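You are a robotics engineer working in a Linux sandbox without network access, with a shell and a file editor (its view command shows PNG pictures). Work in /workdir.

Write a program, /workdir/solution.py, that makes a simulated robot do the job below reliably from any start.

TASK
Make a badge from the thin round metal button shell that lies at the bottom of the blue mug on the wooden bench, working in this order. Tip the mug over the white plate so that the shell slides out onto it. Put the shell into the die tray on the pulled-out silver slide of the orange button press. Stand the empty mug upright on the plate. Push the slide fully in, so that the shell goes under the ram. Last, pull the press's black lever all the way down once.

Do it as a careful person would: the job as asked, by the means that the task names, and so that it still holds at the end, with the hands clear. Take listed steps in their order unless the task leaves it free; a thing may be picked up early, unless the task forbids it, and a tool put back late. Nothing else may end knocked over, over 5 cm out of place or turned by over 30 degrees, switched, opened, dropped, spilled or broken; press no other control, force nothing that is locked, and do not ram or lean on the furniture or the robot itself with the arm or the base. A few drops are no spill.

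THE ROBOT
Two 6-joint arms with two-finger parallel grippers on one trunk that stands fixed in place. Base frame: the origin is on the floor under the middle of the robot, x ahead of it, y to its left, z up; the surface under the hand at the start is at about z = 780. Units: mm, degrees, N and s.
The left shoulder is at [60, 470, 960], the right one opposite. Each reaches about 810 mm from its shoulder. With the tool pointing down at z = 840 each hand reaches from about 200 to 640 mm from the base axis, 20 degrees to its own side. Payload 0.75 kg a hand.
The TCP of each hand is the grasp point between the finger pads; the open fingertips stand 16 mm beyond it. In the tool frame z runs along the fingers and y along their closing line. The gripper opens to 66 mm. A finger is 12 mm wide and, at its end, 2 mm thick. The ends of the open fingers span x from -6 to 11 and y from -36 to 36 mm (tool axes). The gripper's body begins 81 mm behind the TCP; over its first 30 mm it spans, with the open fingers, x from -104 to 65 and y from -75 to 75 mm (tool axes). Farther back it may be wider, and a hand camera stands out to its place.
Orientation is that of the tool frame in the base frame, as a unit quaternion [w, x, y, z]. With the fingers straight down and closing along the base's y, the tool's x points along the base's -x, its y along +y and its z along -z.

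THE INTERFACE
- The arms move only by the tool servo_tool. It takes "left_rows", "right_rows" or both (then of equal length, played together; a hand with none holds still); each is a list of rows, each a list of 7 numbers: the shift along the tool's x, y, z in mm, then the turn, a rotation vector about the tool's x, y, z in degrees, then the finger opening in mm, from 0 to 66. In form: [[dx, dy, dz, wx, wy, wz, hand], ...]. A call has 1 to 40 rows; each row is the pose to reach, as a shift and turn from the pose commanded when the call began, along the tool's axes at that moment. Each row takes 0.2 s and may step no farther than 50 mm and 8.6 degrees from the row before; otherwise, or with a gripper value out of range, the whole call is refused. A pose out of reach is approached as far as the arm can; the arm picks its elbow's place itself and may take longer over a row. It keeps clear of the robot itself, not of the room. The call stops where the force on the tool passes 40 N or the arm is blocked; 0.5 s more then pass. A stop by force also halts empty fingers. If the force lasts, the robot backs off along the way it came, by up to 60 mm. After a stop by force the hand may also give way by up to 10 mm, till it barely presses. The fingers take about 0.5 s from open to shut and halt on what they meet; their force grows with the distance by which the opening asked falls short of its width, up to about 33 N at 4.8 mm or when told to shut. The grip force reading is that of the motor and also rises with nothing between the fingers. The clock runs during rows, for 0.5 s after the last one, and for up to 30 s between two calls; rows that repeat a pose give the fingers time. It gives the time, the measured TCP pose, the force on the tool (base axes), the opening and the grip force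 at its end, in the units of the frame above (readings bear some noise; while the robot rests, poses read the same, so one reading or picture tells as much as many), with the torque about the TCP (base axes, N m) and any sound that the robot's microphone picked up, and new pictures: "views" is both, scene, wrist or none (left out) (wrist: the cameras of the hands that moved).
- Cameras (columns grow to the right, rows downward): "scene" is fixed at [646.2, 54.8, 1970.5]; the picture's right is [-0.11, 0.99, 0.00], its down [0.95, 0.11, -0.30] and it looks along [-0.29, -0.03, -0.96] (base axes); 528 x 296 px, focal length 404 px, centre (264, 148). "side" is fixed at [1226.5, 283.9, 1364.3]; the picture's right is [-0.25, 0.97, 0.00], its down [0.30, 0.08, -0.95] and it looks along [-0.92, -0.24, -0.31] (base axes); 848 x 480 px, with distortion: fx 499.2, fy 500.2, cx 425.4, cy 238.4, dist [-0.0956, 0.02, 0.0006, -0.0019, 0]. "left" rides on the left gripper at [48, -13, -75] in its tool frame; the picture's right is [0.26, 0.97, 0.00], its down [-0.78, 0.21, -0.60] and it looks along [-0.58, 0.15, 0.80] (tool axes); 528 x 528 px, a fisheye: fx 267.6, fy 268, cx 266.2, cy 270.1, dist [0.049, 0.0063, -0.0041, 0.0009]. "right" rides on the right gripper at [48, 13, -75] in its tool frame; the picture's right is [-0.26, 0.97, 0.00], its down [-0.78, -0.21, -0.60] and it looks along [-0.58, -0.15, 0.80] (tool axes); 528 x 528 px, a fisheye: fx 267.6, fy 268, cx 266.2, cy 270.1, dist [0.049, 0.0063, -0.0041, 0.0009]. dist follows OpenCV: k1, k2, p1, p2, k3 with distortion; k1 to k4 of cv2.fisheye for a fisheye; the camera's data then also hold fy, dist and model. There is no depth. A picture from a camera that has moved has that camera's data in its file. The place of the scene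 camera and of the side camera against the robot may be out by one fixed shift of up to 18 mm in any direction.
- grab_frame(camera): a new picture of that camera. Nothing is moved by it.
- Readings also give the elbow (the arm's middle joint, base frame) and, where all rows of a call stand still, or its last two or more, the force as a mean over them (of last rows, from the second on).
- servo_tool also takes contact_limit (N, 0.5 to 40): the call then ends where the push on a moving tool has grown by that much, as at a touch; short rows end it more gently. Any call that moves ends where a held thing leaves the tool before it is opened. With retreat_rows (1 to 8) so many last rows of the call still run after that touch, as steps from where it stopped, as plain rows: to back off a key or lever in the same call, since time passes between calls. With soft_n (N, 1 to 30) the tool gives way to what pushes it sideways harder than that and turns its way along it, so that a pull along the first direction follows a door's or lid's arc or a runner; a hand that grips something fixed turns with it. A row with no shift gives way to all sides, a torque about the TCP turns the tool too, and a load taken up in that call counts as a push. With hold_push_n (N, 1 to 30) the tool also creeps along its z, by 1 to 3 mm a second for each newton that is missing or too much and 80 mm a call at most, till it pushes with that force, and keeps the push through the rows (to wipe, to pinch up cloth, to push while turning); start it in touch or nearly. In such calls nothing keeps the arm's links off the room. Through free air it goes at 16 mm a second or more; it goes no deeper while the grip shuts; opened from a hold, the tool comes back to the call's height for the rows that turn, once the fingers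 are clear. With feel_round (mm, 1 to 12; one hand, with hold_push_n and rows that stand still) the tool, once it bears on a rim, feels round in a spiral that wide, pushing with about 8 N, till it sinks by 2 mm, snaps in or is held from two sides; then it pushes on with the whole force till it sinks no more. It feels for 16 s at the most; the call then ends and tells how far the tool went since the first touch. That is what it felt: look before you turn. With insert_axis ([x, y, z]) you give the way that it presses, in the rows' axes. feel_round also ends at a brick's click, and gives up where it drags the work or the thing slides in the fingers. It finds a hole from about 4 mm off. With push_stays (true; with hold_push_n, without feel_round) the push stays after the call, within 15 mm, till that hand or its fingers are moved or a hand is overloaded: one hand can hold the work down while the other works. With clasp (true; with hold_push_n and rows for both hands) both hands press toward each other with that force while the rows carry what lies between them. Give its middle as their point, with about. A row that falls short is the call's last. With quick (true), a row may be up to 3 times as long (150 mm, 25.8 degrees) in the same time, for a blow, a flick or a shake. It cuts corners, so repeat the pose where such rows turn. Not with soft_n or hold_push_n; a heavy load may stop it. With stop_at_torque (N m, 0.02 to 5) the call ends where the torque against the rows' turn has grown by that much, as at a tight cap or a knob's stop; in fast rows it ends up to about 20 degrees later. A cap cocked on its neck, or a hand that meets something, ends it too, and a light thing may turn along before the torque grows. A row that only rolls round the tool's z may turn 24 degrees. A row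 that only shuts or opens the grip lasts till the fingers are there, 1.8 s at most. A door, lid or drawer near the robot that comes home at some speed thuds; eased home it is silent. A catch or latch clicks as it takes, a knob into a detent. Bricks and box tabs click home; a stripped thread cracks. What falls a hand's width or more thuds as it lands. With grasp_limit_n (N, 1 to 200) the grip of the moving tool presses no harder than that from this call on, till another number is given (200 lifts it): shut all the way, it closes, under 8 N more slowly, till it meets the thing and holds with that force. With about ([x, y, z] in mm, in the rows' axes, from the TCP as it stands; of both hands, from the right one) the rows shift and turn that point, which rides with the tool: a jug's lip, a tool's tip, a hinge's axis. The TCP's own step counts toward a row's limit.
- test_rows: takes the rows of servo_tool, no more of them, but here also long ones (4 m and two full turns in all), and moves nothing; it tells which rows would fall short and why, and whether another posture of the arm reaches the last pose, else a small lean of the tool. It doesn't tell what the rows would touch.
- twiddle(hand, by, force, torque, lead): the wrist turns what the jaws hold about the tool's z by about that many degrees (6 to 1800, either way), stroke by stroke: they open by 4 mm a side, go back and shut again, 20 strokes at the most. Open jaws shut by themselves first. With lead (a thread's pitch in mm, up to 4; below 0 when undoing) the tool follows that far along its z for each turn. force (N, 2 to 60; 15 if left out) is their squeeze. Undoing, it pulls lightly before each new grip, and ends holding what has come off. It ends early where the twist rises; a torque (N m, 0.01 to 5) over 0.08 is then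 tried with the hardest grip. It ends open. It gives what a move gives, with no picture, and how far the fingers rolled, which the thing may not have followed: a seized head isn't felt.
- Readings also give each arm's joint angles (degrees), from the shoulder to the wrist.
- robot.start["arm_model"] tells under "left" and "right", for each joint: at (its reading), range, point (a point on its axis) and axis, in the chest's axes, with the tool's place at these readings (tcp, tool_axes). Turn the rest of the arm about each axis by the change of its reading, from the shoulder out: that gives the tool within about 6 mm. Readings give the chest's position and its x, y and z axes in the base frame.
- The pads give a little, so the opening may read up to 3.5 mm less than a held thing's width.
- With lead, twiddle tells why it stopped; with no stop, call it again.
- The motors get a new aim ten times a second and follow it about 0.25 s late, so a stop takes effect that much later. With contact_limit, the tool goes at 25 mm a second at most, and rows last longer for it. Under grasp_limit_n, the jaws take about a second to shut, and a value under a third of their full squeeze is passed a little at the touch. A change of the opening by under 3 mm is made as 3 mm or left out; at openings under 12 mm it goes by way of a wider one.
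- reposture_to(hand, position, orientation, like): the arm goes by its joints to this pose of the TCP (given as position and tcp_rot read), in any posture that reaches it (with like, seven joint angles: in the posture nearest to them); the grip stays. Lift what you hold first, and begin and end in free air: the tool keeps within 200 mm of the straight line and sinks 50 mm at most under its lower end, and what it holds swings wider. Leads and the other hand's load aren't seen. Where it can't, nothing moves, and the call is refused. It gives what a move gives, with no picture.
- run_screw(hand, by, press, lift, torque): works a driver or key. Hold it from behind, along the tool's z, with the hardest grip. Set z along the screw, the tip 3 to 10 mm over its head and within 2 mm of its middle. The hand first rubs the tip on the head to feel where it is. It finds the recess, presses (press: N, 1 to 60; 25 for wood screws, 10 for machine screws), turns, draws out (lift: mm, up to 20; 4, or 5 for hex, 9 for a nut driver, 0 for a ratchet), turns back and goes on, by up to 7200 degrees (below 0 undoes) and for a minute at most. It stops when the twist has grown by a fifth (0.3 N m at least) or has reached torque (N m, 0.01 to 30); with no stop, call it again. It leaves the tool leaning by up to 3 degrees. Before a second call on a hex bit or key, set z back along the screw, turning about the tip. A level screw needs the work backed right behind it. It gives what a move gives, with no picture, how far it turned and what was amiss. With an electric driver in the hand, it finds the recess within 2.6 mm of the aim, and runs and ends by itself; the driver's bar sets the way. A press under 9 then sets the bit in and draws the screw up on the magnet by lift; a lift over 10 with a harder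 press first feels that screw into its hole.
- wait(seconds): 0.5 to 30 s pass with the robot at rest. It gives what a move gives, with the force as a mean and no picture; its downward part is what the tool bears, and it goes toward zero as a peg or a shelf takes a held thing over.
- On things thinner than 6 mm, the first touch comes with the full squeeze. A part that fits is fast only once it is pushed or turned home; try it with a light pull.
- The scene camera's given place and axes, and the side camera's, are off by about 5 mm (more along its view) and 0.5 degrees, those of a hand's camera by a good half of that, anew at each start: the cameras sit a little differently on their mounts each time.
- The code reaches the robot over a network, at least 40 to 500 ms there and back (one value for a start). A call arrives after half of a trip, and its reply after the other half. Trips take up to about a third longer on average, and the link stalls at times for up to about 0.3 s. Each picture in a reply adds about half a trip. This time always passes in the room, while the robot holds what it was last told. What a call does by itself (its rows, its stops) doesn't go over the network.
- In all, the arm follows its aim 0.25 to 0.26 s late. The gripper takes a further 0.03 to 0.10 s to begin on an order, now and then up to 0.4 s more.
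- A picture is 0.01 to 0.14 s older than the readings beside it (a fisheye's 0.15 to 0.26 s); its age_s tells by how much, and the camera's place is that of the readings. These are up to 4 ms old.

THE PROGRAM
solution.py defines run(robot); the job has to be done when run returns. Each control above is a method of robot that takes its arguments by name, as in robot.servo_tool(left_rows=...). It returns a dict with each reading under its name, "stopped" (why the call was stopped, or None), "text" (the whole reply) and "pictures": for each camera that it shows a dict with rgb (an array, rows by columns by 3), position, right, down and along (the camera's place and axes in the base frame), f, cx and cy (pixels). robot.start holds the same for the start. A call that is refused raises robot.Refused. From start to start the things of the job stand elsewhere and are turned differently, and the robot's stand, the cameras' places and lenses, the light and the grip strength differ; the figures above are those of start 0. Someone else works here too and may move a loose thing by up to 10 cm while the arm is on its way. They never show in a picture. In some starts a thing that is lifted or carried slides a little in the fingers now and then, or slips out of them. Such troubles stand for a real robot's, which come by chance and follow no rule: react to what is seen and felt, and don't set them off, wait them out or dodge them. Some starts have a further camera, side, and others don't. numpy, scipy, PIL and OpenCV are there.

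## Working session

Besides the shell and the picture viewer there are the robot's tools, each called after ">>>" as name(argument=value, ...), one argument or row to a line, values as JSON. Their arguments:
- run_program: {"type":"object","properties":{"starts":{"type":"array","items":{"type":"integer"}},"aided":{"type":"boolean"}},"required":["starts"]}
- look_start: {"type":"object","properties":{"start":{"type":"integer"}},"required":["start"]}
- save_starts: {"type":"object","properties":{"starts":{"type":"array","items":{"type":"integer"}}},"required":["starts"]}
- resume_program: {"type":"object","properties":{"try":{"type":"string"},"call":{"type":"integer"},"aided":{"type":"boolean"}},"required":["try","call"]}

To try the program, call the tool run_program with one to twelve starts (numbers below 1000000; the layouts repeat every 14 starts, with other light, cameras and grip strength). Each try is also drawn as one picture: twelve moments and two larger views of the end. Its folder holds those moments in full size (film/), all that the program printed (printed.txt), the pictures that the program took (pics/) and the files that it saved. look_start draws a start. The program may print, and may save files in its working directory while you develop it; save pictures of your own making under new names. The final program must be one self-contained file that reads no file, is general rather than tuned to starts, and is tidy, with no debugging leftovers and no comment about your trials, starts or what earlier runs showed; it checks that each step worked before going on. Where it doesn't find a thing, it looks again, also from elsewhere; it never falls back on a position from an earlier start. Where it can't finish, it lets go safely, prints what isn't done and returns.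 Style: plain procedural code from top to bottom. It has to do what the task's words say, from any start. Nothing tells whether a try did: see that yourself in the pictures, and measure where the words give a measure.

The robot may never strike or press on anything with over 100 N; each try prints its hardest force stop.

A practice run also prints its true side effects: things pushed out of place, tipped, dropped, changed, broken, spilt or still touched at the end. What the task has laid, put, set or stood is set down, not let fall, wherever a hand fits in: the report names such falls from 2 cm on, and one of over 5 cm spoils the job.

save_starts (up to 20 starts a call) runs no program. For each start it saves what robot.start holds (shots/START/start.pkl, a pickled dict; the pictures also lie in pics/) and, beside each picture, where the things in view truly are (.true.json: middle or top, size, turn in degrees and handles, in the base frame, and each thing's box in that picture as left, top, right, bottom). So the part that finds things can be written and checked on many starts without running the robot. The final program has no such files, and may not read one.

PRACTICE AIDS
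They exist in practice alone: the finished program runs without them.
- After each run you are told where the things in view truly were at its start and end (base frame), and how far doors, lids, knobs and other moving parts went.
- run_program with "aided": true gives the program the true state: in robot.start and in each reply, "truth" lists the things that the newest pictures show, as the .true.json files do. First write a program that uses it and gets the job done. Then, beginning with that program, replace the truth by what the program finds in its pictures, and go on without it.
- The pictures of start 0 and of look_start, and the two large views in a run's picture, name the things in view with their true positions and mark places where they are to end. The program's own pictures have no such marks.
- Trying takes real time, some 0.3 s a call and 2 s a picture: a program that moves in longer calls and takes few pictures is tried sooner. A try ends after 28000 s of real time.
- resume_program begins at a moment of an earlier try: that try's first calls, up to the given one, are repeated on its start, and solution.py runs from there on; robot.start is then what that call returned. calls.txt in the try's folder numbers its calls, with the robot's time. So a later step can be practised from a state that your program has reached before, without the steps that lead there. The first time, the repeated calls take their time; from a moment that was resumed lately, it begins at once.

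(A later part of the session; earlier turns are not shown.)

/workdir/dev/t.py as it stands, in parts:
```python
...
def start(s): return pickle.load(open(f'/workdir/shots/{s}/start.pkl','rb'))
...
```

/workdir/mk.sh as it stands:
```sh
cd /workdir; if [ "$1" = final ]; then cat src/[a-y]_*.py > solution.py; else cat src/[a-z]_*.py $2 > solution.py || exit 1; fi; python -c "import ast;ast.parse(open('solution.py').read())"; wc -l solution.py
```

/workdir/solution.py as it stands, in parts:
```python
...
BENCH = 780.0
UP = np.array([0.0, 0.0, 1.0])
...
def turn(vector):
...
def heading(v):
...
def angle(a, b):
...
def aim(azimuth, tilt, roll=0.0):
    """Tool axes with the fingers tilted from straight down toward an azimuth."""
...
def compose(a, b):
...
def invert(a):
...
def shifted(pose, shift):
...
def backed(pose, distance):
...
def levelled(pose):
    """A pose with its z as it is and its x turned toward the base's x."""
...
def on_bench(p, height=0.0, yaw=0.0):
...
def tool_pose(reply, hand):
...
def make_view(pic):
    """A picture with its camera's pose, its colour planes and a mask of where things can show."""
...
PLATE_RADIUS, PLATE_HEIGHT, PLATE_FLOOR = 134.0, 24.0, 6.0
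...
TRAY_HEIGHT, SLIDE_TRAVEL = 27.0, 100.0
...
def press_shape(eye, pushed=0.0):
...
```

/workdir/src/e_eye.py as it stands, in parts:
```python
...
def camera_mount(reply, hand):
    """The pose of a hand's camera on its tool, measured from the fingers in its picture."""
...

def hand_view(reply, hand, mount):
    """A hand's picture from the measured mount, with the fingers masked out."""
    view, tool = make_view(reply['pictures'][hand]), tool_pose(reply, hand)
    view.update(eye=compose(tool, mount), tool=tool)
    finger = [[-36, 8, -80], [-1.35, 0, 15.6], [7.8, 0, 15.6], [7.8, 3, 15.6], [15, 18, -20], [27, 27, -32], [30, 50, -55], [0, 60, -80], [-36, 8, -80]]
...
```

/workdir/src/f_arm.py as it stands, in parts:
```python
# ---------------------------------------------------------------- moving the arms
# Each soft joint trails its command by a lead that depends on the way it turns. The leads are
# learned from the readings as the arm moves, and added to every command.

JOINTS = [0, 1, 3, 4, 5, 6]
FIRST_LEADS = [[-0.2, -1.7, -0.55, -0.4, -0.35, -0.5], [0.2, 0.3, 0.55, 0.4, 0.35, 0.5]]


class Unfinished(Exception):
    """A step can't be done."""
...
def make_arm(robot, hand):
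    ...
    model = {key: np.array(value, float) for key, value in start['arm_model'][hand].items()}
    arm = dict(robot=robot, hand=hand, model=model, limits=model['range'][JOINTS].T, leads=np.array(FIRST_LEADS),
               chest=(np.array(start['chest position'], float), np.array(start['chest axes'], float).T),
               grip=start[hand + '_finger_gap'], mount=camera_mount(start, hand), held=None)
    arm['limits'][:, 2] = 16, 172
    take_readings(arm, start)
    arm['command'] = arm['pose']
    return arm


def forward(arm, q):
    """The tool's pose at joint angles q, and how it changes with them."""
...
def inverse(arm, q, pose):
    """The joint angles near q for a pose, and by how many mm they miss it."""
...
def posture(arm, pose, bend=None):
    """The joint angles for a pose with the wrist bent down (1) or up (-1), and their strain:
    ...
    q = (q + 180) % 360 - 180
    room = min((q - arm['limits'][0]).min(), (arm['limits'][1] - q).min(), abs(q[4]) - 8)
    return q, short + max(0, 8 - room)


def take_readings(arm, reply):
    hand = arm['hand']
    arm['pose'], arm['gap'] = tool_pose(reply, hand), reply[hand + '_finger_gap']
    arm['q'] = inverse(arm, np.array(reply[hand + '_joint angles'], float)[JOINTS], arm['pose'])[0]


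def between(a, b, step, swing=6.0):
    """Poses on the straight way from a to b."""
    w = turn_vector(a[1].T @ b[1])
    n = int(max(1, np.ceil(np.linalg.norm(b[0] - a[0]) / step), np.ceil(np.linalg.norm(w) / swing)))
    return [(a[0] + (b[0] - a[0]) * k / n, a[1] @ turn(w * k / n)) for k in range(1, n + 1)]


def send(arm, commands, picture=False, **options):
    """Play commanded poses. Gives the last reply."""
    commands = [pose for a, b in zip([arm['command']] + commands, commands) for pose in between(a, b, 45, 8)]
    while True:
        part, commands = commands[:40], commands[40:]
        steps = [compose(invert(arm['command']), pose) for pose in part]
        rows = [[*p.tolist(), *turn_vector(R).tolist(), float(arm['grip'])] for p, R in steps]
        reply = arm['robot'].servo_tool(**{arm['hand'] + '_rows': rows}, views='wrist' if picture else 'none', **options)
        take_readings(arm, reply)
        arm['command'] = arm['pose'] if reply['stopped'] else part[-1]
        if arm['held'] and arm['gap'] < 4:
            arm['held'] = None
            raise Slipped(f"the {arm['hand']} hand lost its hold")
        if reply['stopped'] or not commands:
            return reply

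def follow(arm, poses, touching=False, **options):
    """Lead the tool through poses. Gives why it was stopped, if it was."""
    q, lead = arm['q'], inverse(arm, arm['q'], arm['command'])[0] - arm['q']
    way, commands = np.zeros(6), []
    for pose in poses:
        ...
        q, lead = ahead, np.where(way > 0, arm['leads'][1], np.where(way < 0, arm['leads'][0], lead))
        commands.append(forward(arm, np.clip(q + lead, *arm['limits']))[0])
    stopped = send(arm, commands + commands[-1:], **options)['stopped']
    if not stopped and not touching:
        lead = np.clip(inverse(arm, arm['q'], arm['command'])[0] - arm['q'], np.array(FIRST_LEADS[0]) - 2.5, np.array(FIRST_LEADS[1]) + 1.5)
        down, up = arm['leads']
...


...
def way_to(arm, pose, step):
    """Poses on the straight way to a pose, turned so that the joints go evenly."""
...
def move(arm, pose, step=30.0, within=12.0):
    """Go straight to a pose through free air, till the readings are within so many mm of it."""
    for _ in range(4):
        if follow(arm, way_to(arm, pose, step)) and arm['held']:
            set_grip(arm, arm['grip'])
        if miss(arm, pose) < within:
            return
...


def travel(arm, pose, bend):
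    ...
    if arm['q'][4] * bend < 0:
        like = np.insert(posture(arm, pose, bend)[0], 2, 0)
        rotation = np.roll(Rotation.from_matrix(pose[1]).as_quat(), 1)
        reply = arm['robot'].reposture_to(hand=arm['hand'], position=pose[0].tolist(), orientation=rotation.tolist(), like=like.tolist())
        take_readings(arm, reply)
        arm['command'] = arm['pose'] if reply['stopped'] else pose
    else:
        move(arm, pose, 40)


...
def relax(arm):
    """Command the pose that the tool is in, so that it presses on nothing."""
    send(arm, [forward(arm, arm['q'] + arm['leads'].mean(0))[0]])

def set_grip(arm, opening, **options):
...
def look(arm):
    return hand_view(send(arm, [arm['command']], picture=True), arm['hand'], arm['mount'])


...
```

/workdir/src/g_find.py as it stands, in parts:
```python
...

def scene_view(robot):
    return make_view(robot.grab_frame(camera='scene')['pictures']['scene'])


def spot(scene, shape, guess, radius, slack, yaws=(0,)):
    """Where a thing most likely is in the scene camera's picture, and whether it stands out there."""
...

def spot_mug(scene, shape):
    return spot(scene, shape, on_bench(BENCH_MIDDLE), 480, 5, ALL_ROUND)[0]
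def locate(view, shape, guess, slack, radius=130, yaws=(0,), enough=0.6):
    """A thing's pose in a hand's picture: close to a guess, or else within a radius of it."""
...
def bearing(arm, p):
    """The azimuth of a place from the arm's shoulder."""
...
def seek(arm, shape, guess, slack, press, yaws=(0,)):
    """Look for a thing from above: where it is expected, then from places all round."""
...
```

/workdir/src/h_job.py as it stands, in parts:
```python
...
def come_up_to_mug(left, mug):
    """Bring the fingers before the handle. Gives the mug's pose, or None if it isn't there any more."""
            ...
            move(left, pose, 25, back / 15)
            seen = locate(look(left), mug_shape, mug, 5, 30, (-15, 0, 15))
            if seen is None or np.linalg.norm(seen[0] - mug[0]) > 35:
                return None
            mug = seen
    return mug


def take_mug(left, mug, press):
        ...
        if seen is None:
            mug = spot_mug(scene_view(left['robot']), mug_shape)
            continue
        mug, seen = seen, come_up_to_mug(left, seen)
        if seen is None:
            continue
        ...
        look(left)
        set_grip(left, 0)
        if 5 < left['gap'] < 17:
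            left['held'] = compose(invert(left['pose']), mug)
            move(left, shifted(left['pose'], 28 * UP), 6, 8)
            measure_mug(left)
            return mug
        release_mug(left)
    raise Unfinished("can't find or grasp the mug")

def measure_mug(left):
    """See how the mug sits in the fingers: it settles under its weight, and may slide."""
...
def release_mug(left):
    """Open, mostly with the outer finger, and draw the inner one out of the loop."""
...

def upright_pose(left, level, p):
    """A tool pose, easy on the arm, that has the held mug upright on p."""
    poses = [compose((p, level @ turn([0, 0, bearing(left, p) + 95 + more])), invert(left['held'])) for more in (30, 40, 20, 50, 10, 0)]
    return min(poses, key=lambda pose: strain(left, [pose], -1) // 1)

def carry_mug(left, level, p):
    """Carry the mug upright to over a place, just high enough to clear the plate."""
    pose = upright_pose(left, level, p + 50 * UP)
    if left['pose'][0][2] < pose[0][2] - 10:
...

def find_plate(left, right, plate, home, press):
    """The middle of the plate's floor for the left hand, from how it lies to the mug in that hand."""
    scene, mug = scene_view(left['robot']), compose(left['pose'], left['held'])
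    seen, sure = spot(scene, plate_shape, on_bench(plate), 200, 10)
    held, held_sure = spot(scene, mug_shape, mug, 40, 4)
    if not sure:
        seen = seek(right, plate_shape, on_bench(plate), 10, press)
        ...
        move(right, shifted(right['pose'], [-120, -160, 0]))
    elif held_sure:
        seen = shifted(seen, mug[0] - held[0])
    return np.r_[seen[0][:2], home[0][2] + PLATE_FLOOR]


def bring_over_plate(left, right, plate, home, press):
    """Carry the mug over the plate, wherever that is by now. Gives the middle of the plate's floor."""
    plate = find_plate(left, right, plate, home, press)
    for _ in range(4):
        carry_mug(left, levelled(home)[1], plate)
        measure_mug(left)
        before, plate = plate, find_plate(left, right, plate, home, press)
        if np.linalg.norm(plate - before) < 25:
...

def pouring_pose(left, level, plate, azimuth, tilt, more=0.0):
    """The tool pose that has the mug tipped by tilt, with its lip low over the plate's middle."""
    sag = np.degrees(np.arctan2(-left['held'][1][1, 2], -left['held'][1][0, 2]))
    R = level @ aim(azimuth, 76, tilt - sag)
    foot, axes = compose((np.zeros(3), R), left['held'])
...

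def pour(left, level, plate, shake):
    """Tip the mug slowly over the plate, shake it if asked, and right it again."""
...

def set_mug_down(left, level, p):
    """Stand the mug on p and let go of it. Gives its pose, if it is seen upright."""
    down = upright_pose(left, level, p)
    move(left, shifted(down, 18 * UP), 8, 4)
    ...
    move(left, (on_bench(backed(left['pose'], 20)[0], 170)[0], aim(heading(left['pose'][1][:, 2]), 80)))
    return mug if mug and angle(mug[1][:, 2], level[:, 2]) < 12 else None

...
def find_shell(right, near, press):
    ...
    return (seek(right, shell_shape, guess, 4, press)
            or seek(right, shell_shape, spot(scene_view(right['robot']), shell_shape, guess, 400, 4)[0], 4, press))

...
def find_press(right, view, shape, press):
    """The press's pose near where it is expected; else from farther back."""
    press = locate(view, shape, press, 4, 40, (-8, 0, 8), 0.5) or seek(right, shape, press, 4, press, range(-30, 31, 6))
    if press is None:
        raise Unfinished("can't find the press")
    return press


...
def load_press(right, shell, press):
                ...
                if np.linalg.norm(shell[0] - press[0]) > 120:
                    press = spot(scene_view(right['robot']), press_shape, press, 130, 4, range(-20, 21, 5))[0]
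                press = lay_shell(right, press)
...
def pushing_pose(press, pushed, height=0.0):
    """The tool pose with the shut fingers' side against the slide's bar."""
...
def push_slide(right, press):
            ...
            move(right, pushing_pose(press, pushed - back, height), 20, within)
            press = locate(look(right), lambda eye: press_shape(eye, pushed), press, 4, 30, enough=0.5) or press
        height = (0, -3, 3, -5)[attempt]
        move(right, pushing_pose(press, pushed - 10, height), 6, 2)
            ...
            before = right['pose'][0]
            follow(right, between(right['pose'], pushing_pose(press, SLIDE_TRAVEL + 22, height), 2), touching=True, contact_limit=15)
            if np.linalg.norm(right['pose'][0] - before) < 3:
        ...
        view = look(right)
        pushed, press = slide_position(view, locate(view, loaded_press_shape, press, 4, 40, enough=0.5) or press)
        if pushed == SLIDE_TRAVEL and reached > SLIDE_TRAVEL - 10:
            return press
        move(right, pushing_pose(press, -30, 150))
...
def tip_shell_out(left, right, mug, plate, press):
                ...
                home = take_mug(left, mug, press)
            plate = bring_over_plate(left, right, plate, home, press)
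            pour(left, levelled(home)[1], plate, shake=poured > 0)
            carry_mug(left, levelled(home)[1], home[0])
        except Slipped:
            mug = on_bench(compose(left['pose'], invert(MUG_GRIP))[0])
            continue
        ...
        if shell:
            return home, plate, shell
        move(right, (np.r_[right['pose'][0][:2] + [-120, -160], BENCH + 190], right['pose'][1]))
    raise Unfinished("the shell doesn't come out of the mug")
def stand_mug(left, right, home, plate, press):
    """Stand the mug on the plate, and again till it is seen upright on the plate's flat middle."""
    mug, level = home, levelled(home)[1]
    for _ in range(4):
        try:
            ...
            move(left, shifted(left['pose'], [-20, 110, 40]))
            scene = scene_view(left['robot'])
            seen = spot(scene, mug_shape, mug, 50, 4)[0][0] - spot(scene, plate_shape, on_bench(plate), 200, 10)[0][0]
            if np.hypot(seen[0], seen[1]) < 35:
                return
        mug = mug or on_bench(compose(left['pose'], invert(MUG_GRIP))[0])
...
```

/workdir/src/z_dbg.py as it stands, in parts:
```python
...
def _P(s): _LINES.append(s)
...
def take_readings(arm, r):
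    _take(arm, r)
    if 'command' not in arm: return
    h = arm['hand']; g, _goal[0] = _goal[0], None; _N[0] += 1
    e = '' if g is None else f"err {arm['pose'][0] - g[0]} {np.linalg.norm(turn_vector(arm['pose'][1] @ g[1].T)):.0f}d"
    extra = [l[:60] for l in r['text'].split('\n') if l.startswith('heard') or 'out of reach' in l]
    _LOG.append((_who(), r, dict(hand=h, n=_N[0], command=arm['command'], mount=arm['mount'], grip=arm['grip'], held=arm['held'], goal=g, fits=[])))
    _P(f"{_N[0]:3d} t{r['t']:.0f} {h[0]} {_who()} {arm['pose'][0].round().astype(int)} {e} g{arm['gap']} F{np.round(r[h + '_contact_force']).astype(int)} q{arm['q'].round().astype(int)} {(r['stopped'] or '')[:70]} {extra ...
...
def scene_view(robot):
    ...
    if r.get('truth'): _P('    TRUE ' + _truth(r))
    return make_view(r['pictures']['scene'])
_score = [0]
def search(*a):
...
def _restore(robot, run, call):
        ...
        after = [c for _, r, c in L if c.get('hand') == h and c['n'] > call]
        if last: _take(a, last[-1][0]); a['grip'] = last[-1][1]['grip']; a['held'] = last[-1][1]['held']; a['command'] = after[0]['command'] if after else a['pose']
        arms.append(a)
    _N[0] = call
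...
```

```bash
cd /workdir; cp -r src dev/src_v1; python - <<'E'
import re
def sub(f,pairs):
    s=open(f).read()
    for a,b in pairs:
        assert s.count(a)==1,(f,a,s.count(a))
        s=s.replace(a,b)
    open(f,'w').write(s)
sub('src/e_eye.py',[
('''def hand_view(reply, hand, mount):
    """A hand's picture from the measured mount, with the fingers masked out."""
    view, tool = make_view(reply['pictures'][hand]), tool_pose(reply, hand)
''','''def hand_view(reply, hand, tool, mount):
    """A hand's picture from the measured mount, with the fingers masked out."""
    view = make_view(reply['pictures'][hand])
''')])
sub('src/f_arm.py',[
('''# Each soft joint trails its command by a lead that depends on the way it turns. The leads are
# learned from the readings as the arm moves, and added to every command.
''','''# Each joint stands off its motor's reading by an offset, which is learned from the hand's pictures.
# Each motor trails its command by a lead that depends on the way it turns, which is learned from
# the readings. An arm's 'q' and 'pose' have the offsets in them; its 'motors' and 'command' don't.
'''),
('''FIRST_LEADS = [[-0.2, -1.7, -0.55, -0.4, -0.35, -0.5], [0.2, 0.3, 0.55, 0.4, 0.35, 0.5]]
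''','''FIRST_LEADS = np.array([[-0.2, -1.7, -0.55, -0.4, -0.35, -0.5], [0.2, 0.3, 0.55, 0.4, 0.35, 0.5]])
WORKING_POSTURE = np.array([0.0, 22, 98, 0, 60, 0])
'''),
('''leads=np.array(FIRST_LEADS),
''','''leads=FIRST_LEADS,
'''),
('''grip=start[hand + '_finger_gap'], mount=camera_mount(start, hand), held=None)
    arm['limits'][:, 2] = 16, 172
    take_readings(arm, start)
    arm['command'] = arm['pose']
''','''offsets=np.zeros(6), sightings=[], mount=camera_mount(start, hand), scene_shift=np.zeros(3),
               command=tool_pose(start, hand), grip=start[hand + '_finger_gap'], held=None)
    arm['limits'][:, 2] = 16, 172
    take_readings(arm, start)
'''),
('''    room = min((q - arm['limits'][0]).min(), (arm['limits'][1] - q).min(), abs(q[4]) - 8)
''','''    motors = q - arm['offsets']
    room = min((motors - arm['limits'][0]).min(), (arm['limits'][1] - motors).min(), abs(motors[4]) - 8)
'''),
('''    hand = arm['hand']
    arm['pose'], arm['gap'] = tool_pose(reply, hand), reply[hand + '_finger_gap']
    arm['q'] = inverse(arm, np.array(reply[hand + '_joint angles'], float)[JOINTS], arm['pose'])[0]
''','''    hand = arm['hand']
    arm['motors'] = inverse(arm, np.array(reply[hand + '_joint angles'], float)[JOINTS], tool_pose(reply, hand))[0]
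    arm['q'] = arm['motors'] + arm['offsets']
    arm['pose'], arm['gap'] = forward(arm, arm['q'])[0], reply[hand + '_finger_gap']
    if reply.get('stopped'):
        arm['command'] = tool_pose(reply, hand)


def calibrate(arm, thing, height):
    """Learn the offsets from a thing just seen, which stands level so high over the bench. Gives its pose anew.
    In the working posture the offsets turn the tool by some degrees, but shift it by only some mm."""
    seen = compose(invert(arm['pose']), thing)
    arm['sightings'].append((arm['motors'], seen, BENCH + height))

    def misfit(offsets):
        parts = [(forward(arm, WORKING_POSTURE + offsets)[0][0] - forward(arm, WORKING_POSTURE)[0][0]) / 5, offsets / [3, 2, 2, 5, 3, 4]]
        for motors, pose, z in arm['sightings']:
            p, R = compose(forward(arm, motors + offsets)[0], pose)
            parts.append([(p[2] - z) / 3, *np.degrees(R[:2, 2]) / 1.3])
        return np.concatenate(parts)

    arm['offsets'] = least_squares(misfit, arm['offsets'], loss='soft_l1', f_scale=2).x
    arm['q'] = arm['motors'] + arm['offsets']
    arm['pose'] = forward(arm, arm['q'])[0]
    return compose(arm['pose'], seen)
'''),
('''        take_readings(arm, reply)
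        arm['command'] = arm['pose'] if reply['stopped'] else part[-1]
''','''        arm['command'] = part[-1]
        take_readings(arm, reply)
'''),
('''    q, lead = arm['q'], inverse(arm, arm['q'], arm['command'])[0] - arm['q']
''','''    q, lead = arm['q'], present_lead(arm)
'''),
('''def follow(arm, poses''','''def present_lead(arm):
    return inverse(arm, arm['motors'], arm['command'])[0] - arm['motors']


def follow(arm, poses'''),
('''np.clip(q + lead, *arm['limits'])''','''np.clip(q - arm['offsets'] + lead, *arm['limits'])'''),
('''np.clip(inverse(arm, arm['q'], arm['command'])[0] - arm['q'], np.array(FIRST_LEADS[0]) - 2.5, np.array(FIRST_LEADS[1]) + 1.5)''',
 '''np.clip(present_lead(arm), FIRST_LEADS[0] - 2.5, FIRST_LEADS[1] + 1.5)'''),
('''    for _ in range(4):
        if follow(arm, way_to(arm, pose, step)) and arm['held']:
            set_grip(arm, arm['grip'])
''','''    stops = 0
    for _ in range(4):
        if follow(arm, way_to(arm, pose, step)):
            set_grip(arm, arm['grip'])
            stops += 1
        if stops > 1:
            raise Unfinished(f"something is in the {arm['hand']} arm's way")
'''),
('''        like = np.insert(posture(arm, pose, bend)[0], 2, 0)
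        rotation = np.roll(Rotation.from_matrix(pose[1]).as_quat(), 1)
        reply = arm['robot'].reposture_to(hand=arm['hand'], position=pose[0].tolist(), orientation=rotation.tolist(), like=like.tolist())
        take_readings(arm, reply)
        arm['command'] = arm['pose'] if reply['stopped'] else pose
''','''        motors = posture(arm, pose, bend)[0] - arm['offsets']
        p, R = forward(arm, motors)[0]
        rotation, like = np.roll(Rotation.from_matrix(R).as_quat(), 1), np.insert(motors, 2, 0)
        reply = arm['robot'].reposture_to(hand=arm['hand'], position=p.tolist(), orientation=rotation.tolist(), like=like.tolist())
        arm['command'] = p, R
        take_readings(arm, reply)
'''),
("forward(arm, arm['q'] + arm['leads'].mean(0))","forward(arm, arm['motors'] + arm['leads'].mean(0))"),
('''    return hand_view(send(arm, [arm['command']], picture=True), arm['hand'], arm['mount'])
''','''    reply = send(arm, [arm['command']], picture=True)
    return hand_view(reply, arm['hand'], arm['pose'], arm['mount'])
'''),
])
sub('src/g_find.py',[
('''def scene_view(robot):
    return make_view(robot.grab_frame(camera='scene')['pictures']['scene'])
''','''def scene_view(arm):
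    """A new picture of the scene camera, placed so that it agrees with this arm."""
    view = make_view(arm['robot'].grab_frame(camera='scene')['pictures']['scene'])
    return dict(view, eye=shifted(view['eye'], arm['scene_shift']))
'''),
('''def spot_mug(''','''def align_scene(arm, shape, pose):
    """Make the scene camera agree with an arm on where a thing is."""
    seen, sure = spot(scene_view(arm), shape, pose, 30, 4)
    if sure:
        arm['scene_shift'] = arm['scene_shift'] + pose[0] - seen[0]


def spot_mug('''),
])
sub('src/z_dbg.py',[
("    if 'command' not in arm: return\n","    if r is arm['robot'].start: return\n"),
("held=arm['held'], goal=g,","held=arm['held'], offsets=arm['offsets'], sightings=list(arm['sightings']), scene_shift=arm['scene_shift'], pose=arm['pose'], goal=g,"),
("def scene_view(robot):\n    r = robot.grab_frame","def scene_view(arm):\n    r = arm['robot'].grab_frame"),
("    return make_view(r['pictures']['scene'])\n","""    view = make_view(r['pictures']['scene'])
    return dict(view, eye=shifted(view['eye'], arm['scene_shift']))
_cal = calibrate
def calibrate(arm, thing, height):
    p = _cal(arm, thing, height); _P(f"    CAL {p[0]} n{np.degrees(p[1][:2, 2]).round()} yaw {heading(p[1][:, 0]):.0f} d{arm['offsets']}")
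    return p
"""),
("        if last: _take(a, last[-1][0]); a['grip'] = last[-1][1]['grip']; a['held'] = last[-1][1]['held']; a['command'] = after[0]['command'] if after else a['pose']\n",
 "        if last: a.update({k: last[-1][1][k] for k in ('grip', 'held', 'offsets', 'sightings', 'scene_shift', 'command')}); _take(a, last[-1][0])\n"),
])
sub('src/h_job.py',[
("            mug = seen\n    return mug\n","            mug = calibrate(left, seen, 0)\n    return mug\n"),
("spot_mug(scene_view(left['robot']), mug_shape)","spot_mug(scene_view(left), mug_shape)"),
("        mug, seen = seen, come_up_to_mug(left, seen)\n","        mug = calibrate(left, seen, 0)\n        seen = come_up_to_mug(left, mug)\n"),
("        look(left)\n        set_grip(left, 0)\n","        set_grip(left, 0)\n"),
("            measure_mug(left)\n            return mug\n","            measure_mug(left)\n            align_scene(left, mug_shape, compose(left['pose'], left['held']))\n            return mug\n"),
("    look(left)\n    follow(left, between(left['pose'], backed(pose, 12), 4), touching=True)\n    look(left)\n",""),
("def upright_pose(left, level, p):","def upright_pose(left, p):"),
("(p, level @ turn([0, 0, bearing(left, p) + 95 + more]))","(p, turn([0, 0, bearing(left, p) + 95 + more]))"),
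("def carry_mug(left, level, p):","def carry_mug(left, p):"),
("upright_pose(left, level, p + 50 * UP)","upright_pose(left, p + 50 * UP)"),
('''def find_plate(left, right, plate, home, press):
    """The middle of the plate's floor for the left hand, from how it lies to the mug in that hand."""
    scene, mug = scene_view(left['robot']), compose(left['pose'], left['held'])
    seen, sure = spot(scene, plate_shape, on_bench(plate), 200, 10)
    held, held_sure = spot(scene, mug_shape, mug, 40, 4)
''','''def find_plate(left, right, plate, press):
    """The middle of the plate's floor, from the scene camera or else from the right hand's."""
    seen, sure = spot(scene_view(left), plate_shape, on_bench(plate), 200, 10)
'''),
('''    elif held_sure:
        seen = shifted(seen, mug[0] - held[0])
    return np.r_[seen[0][:2], home[0][2] + PLATE_FLOOR]
''','''    return on_bench(seen[0], PLATE_FLOOR)[0]
'''),
("def bring_over_plate(left, right, plate, home, press):","def bring_over_plate(left, right, plate, press):"),
("    plate = find_plate(left, right, plate, home, press)\n    for _ in range(4):\n        carry_mug(left, levelled(home)[1], plate)","    plate = find_plate(left, right, plate, press)\n    for _ in range(4):\n        carry_mug(left, plate)"),
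("plate, find_plate(left, right, plate, home, press)","plate, find_plate(left, right, plate, press)"),
("R = level @ aim(azimuth, 76","R = aim(azimuth, 76"),
("def pour(left, level, plate, shake):","def pour(left, plate, shake):"),
("def set_mug_down(left, level, p):","def set_mug_down(left, p):"),
("down = upright_pose(left, level, p)","down = upright_pose(left, p)"),
("    look(left)\n    release_mug(left)\n","    release_mug(left)\n"),
("angle(mug[1][:, 2], level[:, 2]) < 12","angle(mug[1][:, 2], UP) < 12"),
("spot(scene_view(right['robot']), shell_shape","spot(scene_view(right), shell_shape"),
("spot(scene_view(right['robot']), press_shape","spot(scene_view(right), press_shape"),
('''        raise Unfinished("can't find the press")
    return press
''','''        raise Unfinished("can't find the press")
    return calibrate(right, press, TRAY_HEIGHT)
'''),
("            press = locate(look(right), lambda eye: press_shape(eye, pushed), press, 4, 30, enough=0.5) or press\n",
 "            seen = locate(look(right), lambda eye: press_shape(eye, pushed), press, 4, 30, enough=0.5)\n            press = calibrate(right, seen, TRAY_HEIGHT) if seen else press\n"),
("enough=0.5) or press)\n        if pushed","enough=0.5) or press)\n        press = calibrate(right, press, TRAY_HEIGHT)\n        if pushed"),
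("pushing_pose(press, SLIDE_TRAVEL + 22, height), 2)","pushing_pose(press, SLIDE_TRAVEL + 22, height), 1.2)"),
("""            plate = bring_over_plate(left, right, plate, home, press)
            pour(left, levelled(home)[1], plate, shake=poured > 0)
            carry_mug(left, levelled(home)[1], home[0])
""","""            plate = bring_over_plate(left, right, plate, press)
            pour(left, plate, shake=poured > 0)
            carry_mug(left, home[0])
"""),
("    mug, level = home, levelled(home)[1]\n","    mug = home\n"),
("""            plate = bring_over_plate(left, right, plate, home, press)
            mug = set_mug_down(left, level, plate)
""","""            plate = bring_over_plate(left, right, plate, press)
            mug = set_mug_down(left, plate)
"""),
("""            scene = scene_view(left['robot'])
            seen = spot(scene, mug_shape, mug, 50, 4)[0][0] - spot(scene, plate_shape, on_bench(plate), 200, 10)[0][0]
            if np.hypot(seen[0], seen[1]) < 35:
""","""            plate = find_plate(left, right, plate, press)
            if np.linalg.norm(mug[0] - plate) < 35:
"""),
("""            carry_mug(left, levelled(home)[1], home[0])
            set_mug_down(left, levelled(home)[1], home[0])
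""","""            carry_mug(left, home[0])
            set_mug_down(left, home[0])
"""),
("    try:\n        home, plate, shell","    try:\n        press = find_press(right, None, press_shape, press)\n        align_scene(right, press_shape, press)\n        home, plate, shell"),
("    press = locate(view, shape, press, 4, 40, (-8, 0, 8), 0.5) or seek(","    press = view and locate(view, shape, press, 4, 40, (-8, 0, 8), 0.5) or seek("),
])
s=open('src/h_job.py').read().replace('pouring_pose(left, level, ','pouring_pose(left, ');open('src/h_job.py','w').write(s)
E
grep -n "level" src/h_job.py; sh mk.sh; python -m pyflakes solution.py 2>/dev/null | head
```

```text
166:    return compose(levelled(shell), (p, R))
1193 solution.py
```

>>> run_program(
  starts=[7,8,10,12,4,9],
  aided=true,
)

```text
start 7: the program ran to its end; ended at 219 s after 113 calls; force stops 0; side effects: none; picture: runs/012_start7/film.png
truly, at the start (base frame, mm): mug middle [520.0, 298.0, 827.0], turned 90.0 degrees; dinner plate middle [506.0, 74.0, 792.0], turned -89.0 degrees; button shell middle [520.0, 280.0, 790.0], turned 90.0 degrees; button press die slide inside top [600.0, -200.0, 807.0], turned -90.0 degrees; button press die slide middle [591.0, -200.0, 808.0], slid to 100.0 (shut 0.0, open 100.0); button press lever middle [682.0, -200.0, 1065.0], turned to -0.0 degrees (shut 0.0, open 48.0)
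truly, at the end (base frame, mm): mug middle [522.0, 85.0, 834.0], turned 86.0 degrees; dinner plate middle [506.0, 74.0, 792.0], turned -89.0 degrees; button shell middle [700.0, -199.0, 810.0], turned -71.0 degrees; button press die slide inside top [700.0, -200.0, 807.0], turned -90.0 degrees; button press die slide middle [691.0, -200.0, 808.0], slid to 0.0 (shut 0.0, open 100.0); button press lever middle [682.0, -200.0, 1065.0], turned to -0.0 degrees (shut 0.0, open 48.0); pencil middle [661.0, 264.0, 783.0], turned -52.0 degrees; pencil middle [693.0, 264.0, 783.0], turned 89.0 degrees; button press ram middle [700.0, -200.0, 874.0], slid to 0.0 (shut 0.0, open 35.0); cupboard key middle [680.0, 407.0, 782.0], turned 180.0 degrees; pencil middle [732.0, 264.0, 783.0], turned 95.0 degrees; button press middle [675.0, -200.0, 875.0], turned -90.0 degrees; pencil middle [763.0, 264.0, 783.0], turned 82.0 degrees; pocket calculator middle [710.0, 490.0, 785.0], turned -86.0 degrees; block eraser middle [670.0, -370.0, 785.0], turned 100.0 degrees
truly, parts that move: button press die slide slides from 0 (shut) to 100 (open) mm: 100 at the start, -0 to 100 on the way, 0 at the end; button press lever turns from 0 (shut) to 48 (open) degrees: -0 at the start, -0 to 43.9 on the way, -0 at the end; button press ram slides from 0 (shut) to 35 (open) mm: 0 at the start, 0 to 30.4 on the way, 0 at the end; electric pencil sharpener shavings drawer slides from 0 (shut) to 55 (open) mm: 0 at the start, 0 to 0 on the way, 0 at the end
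The badge is pressed.

start 8: the program ran to its end; ended at 360 s after 211 calls; force stops 4, the hardest at 40 N; side effects: none; picture: runs/012_start8/film.png
truly, at the start (base frame, mm): mug middle [470.0, 198.0, 827.0], turned 90.0 degrees; dinner plate middle [421.0, -66.0, 792.0], turned 172.0 degrees; button shell middle [470.0, 180.0, 790.0], turned 90.0 degrees; button press die slide inside top [550.0, -300.0, 807.0], turned -90.0 degrees; button press die slide middle [541.0, -300.0, 808.0], slid to 100.0 (shut 0.0, open 100.0); button press lever middle [632.0, -300.0, 1065.0], turned to -0.0 degrees (shut 0.0, open 48.0)
truly, at the end (base frame, mm): mug middle [471.0, 199.0, 827.0], turned 93.0 degrees; dinner plate middle [421.0, -65.0, 792.0], turned 172.0 degrees; button shell middle [512.0, -397.0, 783.0], turned -86.0 degrees; button press die slide inside top [565.0, -300.0, 807.0], turned -90.0 degrees; button press die slide middle [556.0, -300.0, 808.0], slid to 84.9 (shut 0.0, open 100.0); button press lever middle [632.0, -300.0, 1065.0], turned to -0.0 degrees (shut 0.0, open 48.0); button press ram middle [650.0, -300.0, 874.0], slid to 0.0 (shut 0.0, open 35.0); block eraser middle [620.0, -470.0, 785.0], turned 100.0 degrees; button press middle [625.0, -300.0, 875.0], turned -90.0 degrees; pencil middle [611.0, 164.0, 783.0], turned -52.0 degrees; glue stick middle [650.0, -550.0, 818.0], turned 90.0 degrees; glue stick middle [620.0, -600.0, 818.0], turned 90.0 degrees; cupboard key middle [630.0, 307.0, 782.0], turned 180.0 degrees; pencil middle [643.0, 164.0, 783.0], turned 89.0 degrees; block eraser middle [685.0, -480.0, 785.0], turned 82.0 degrees; pocket calculator middle [660.0, 390.0, 785.0], turned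 -86.0 degrees
truly, parts that move: button press die slide slides from 0 (shut) to 100 (open) mm: 100 at the start, 84.4 to 100 on the way, 84.9 at the end; button press lever turns from 0 (shut) to 48 (open) degrees: -0 at the start, -0 to -0 on the way, -0 at the end; button press ram slides from 0 (shut) to 35 (open) mm: 0 at the start, 0 to 0 on the way, 0 at the end; electric pencil sharpener shavings drawer slides from 0 (shut) to 55 (open) mm: 0 at the start, 0 to 0 on the way, 0 at the end
Stopped: the shell won't lie in the tray. Not done: put it into the die tray, stand the mug on the plate, push the slide in, pull the lever down.

start 10: the program ran to its end; ended at 721 s after 412 calls; force stops 2, the hardest at 40 N; side effects: button blank was dropped, not set down; picture: runs/012_start10/film.png
truly, at the start (base frame, mm): mug middle [570.0, 248.0, 827.0], turned 90.0 degrees; dinner plate middle [543.0, -7.0, 792.0], turned -97.0 degrees; button shell middle [570.0, 230.0, 790.0], turned 90.0 degrees; button press die slide inside top [650.0, -250.0, 807.0], turned -90.0 degrees; button press die slide middle [641.0, -250.0, 808.0], slid to 100.0 (shut 0.0, open 100.0); button press lever middle [732.0, -250.0, 1065.0], turned to -0.0 degrees (shut 0.0, open 48.0)
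truly, at the end (base frame, mm): mug middle [571.0, 246.0, 827.0], turned 116.0 degrees; dinner plate middle [543.0, -7.0, 792.0], turned -97.0 degrees; button shell middle [662.0, -164.0, 794.0], turned 94.0 degrees; button press die slide inside top [686.0, -250.0, 807.0], turned -90.0 degrees; button press die slide middle [676.0, -250.0, 808.0], slid to 64.2 (shut 0.0, open 100.0); button press lever middle [732.0, -250.0, 1065.0], turned to -0.0 degrees (shut 0.0, open 48.0); button press ram middle [750.0, -250.0, 874.0], slid to 0.0 (shut 0.0, open 35.0); button press middle [725.0, -250.0, 875.0], turned -90.0 degrees; block eraser middle [720.0, -420.0, 785.0], turned 100.0 degrees; pencil middle [711.0, 214.0, 783.0], turned -52.0 degrees; glue stick middle [750.0, -500.0, 818.0], turned 90.0 degrees; pencil middle [743.0, 214.0, 783.0], turned 89.0 degrees; cupboard key middle [730.0, 357.0, 782.0], turned 180.0 degrees; block eraser middle [785.0, -430.0, 785.0], turned 82.0 degrees; glue stick middle [720.0, -550.0, 818.0], turned 90.0 degrees; pencil middle [782.0, 214.0, 783.0], turned 95.0 degrees
truly, parts that move: button press die slide slides from 0 (shut) to 100 (open) mm: 100 at the start, 64.2 to 100 on the way, 64.2 at the end; button press lever turns from 0 (shut) to 48 (open) degrees: -0 at the start, -0 to -0 on the way, -0 at the end; button press ram slides from 0 (shut) to 35 (open) mm: 0 at the start, 0 to 0 on the way, 0 at the end; electric pencil sharpener shavings drawer slides from 0 (shut) to 55 (open) mm: 0 at the start, 0 to 0 on the way, 0 at the end
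Stopped: the shell won't lie in the tray. Not done: put it into the die tray, stand the mug on the plate, push the slide in, pull the lever down.

start 12: the program ran to its end; ended at 221 s after 113 calls; force stops 1, the hardest at 40 N; side effects: none; picture: runs/012_start12/film.png
truly, at the start (base frame, mm): mug middle [570.0, 248.0, 827.0], turned 90.0 degrees; dinner plate middle [532.0, 34.0, 792.0], turned 175.0 degrees; button shell middle [570.0, 230.0, 790.0], turned 90.0 degrees; button press die slide inside top [650.0, -250.0, 807.0], turned -90.0 degrees; button press die slide middle [641.0, -250.0, 808.0], slid to 100.0 (shut 0.0, open 100.0); button press lever middle [732.0, -250.0, 1065.0], turned to -0.0 degrees (shut 0.0, open 48.0)
truly, at the end (base frame, mm): mug middle [526.0, 54.0, 834.0], turned 90.0 degrees; dinner plate middle [533.0, 34.0, 792.0], turned 175.0 degrees; button shell middle [752.0, -248.0, 810.0], turned -142.0 degrees; button press die slide inside top [750.0, -250.0, 807.0], turned -90.0 degrees; button press die slide middle [741.0, -250.0, 808.0], slid to 0.0 (shut 0.0, open 100.0); button press lever middle [732.0, -250.0, 1065.0], turned to -0.0 degrees (shut 0.0, open 48.0); button press ram middle [750.0, -250.0, 874.0], slid to 0.0 (shut 0.0, open 35.0); pencil middle [711.0, 214.0, 783.0], turned -52.0 degrees; pencil middle [743.0, 214.0, 783.0], turned 89.0 degrees; button press middle [725.0, -250.0, 875.0], turned -90.0 degrees; cupboard key middle [730.0, 357.0, 782.0], turned 180.0 degrees; pencil middle [782.0, 214.0, 783.0], turned 95.0 degrees; pencil middle [813.0, 214.0, 783.0], turned 82.0 degrees; block eraser middle [720.0, -420.0, 785.0], turned 100.0 degrees; pocket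 calculator middle [760.0, 440.0, 785.0], turned -86.0 degrees
truly, parts that move: button press die slide slides from 0 (shut) to 100 (open) mm: 100 at the start, -0 to 100 on the way, 0 at the end; button press lever turns from 0 (shut) to 48 (open) degrees: -0 at the start, -0 to 43.9 on the way, -0 at the end; button press ram slides from 0 (shut) to 35 (open) mm: 0 at the start, 0 to 30.4 on the way, 0 at the end; electric pencil sharpener shavings drawer slides from 0 (shut) to 55 (open) mm: 0 at the start, 0 to 0 on the way, 0 at the end
The badge is pressed.

start 4: the program ran to its end; ended at 242 s after 146 calls; force stops 0; side effects: mug tipped; mug was dropped, not set down; picture: runs/012_start4/film.png
truly, at the start (base frame, mm): mug middle [520.0, 298.0, 827.0], turned 90.0 degrees; dinner plate middle [461.0, 37.0, 792.0], turned 177.0 degrees; button shell middle [520.0, 280.0, 790.0], turned 90.0 degrees; button press die slide inside top [600.0, -200.0, 807.0], turned -90.0 degrees; button press die slide middle [591.0, -200.0, 808.0], slid to 100.0 (shut 0.0, open 100.0); button press lever middle [682.0, -200.0, 1065.0], turned to -0.0 degrees (shut 0.0, open 48.0)
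truly, at the end (base frame, mm): mug middle [-52.0, -392.0, 31.0], turned -83.0 degrees; dinner plate middle [461.0, 37.0, 792.0], turned 177.0 degrees; button shell middle [603.0, -200.0, 810.0], turned -142.0 degrees; button press die slide inside top [601.0, -200.0, 807.0], turned -90.0 degrees; button press die slide middle [592.0, -200.0, 808.0], slid to 98.5 (shut 0.0, open 100.0); button press lever middle [682.0, -200.0, 1065.0], turned to -0.0 degrees (shut 0.0, open 48.0); button press ram middle [700.0, -200.0, 874.0], slid to 0.0 (shut 0.0, open 35.0); button press middle [675.0, -200.0, 875.0], turned -90.0 degrees; block eraser middle [670.0, -370.0, 785.0], turned 100.0 degrees; glue stick middle [700.0, -450.0, 818.0], turned 90.0 degrees; block eraser middle [735.0, -380.0, 785.0], turned 82.0 degrees; glue stick middle [670.0, -500.0, 818.0], turned 90.0 degrees; highlighter middle [770.0, -28.0, 787.0], turned 96.0 degrees; crayon box middle [680.0, -610.0, 828.0], turned -94.0 degrees; marker box middle [790.0, -570.0, 853.0], turned -87.0 degrees
truly, parts that move: button press die slide slides from 0 (shut) to 100 (open) mm: 100 at the start, 97.5 to 100 on the way, 98.5 at the end; button press lever turns from 0 (shut) to 48 (open) degrees: -0 at the start, -0 to -0 on the way, -0 at the end; button press ram slides from 0 (shut) to 35 (open) mm: 0 at the start, 0 to 0 on the way, 0 at the end; label printer power button slides from 0 (shut) to 3 (open) mm: -0 at the start, -0 to -0 on the way, -0 at the end
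Stopped: can't find or grasp the mug. Not done: stand the mug on the plate, push the slide in, pull the lever down.

start 9: the program ran to its end; ended at 207 s after 109 calls; force stops 0; side effects: none; picture: runs/012_start9/film.png
truly, at the start (base frame, mm): mug middle [470.0, 248.0, 827.0], turned 90.0 degrees; dinner plate middle [424.0, 5.0, 792.0], turned 84.0 degrees; button shell middle [470.0, 230.0, 790.0], turned 90.0 degrees; button press die slide inside top [550.0, -250.0, 807.0], turned -90.0 degrees; button press die slide middle [541.0, -250.0, 808.0], slid to 100.0 (shut 0.0, open 100.0); button press lever middle [632.0, -250.0, 1065.0], turned to -0.0 degrees (shut 0.0, open 48.0)
truly, at the end (base frame, mm): mug middle [432.0, 19.0, 834.0], turned 77.0 degrees; dinner plate middle [424.0, 5.0, 792.0], turned 84.0 degrees; button shell middle [652.0, -248.0, 810.0], turned -153.0 degrees; button press die slide inside top [650.0, -250.0, 807.0], turned -90.0 degrees; button press die slide middle [641.0, -250.0, 808.0], slid to 0.0 (shut 0.0, open 100.0); button press lever middle [632.0, -250.0, 1065.0], turned to -0.0 degrees (shut 0.0, open 48.0); pencil middle [611.0, 214.0, 783.0], turned -52.0 degrees; button press ram middle [650.0, -250.0, 874.0], slid to 0.0 (shut 0.0, open 35.0); pencil middle [643.0, 214.0, 783.0], turned 89.0 degrees; button press middle [625.0, -250.0, 875.0], turned -90.0 degrees; cupboard key middle [630.0, 357.0, 782.0], turned 180.0 degrees; pencil middle [682.0, 214.0, 783.0], turned 95.0 degrees; pencil middle [713.0, 214.0, 783.0], turned 82.0 degrees; pocket calculator middle [660.0, 440.0, 785.0], turned -86.0 degrees; block eraser middle [620.0, -420.0, 785.0], turned 100.0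 degrees
truly, parts that move: button press die slide slides from 0 (shut) to 100 (open) mm: 100 at the start, -0 to 100 on the way, 0 at the end; button press lever turns from 0 (shut) to 48 (open) degrees: -0 at the start, -0 to 43.9 on the way, -0 at the end; button press ram slides from 0 (shut) to 35 (open) mm: 0 at the start, 0 to 30.5 on the way, 0 at the end; electric pencil sharpener shavings drawer slides from 0 (shut) to 55 (open) mm: 0 at the start, 0 to 0 on the way, 0 at the end
The badge is pressed.
```

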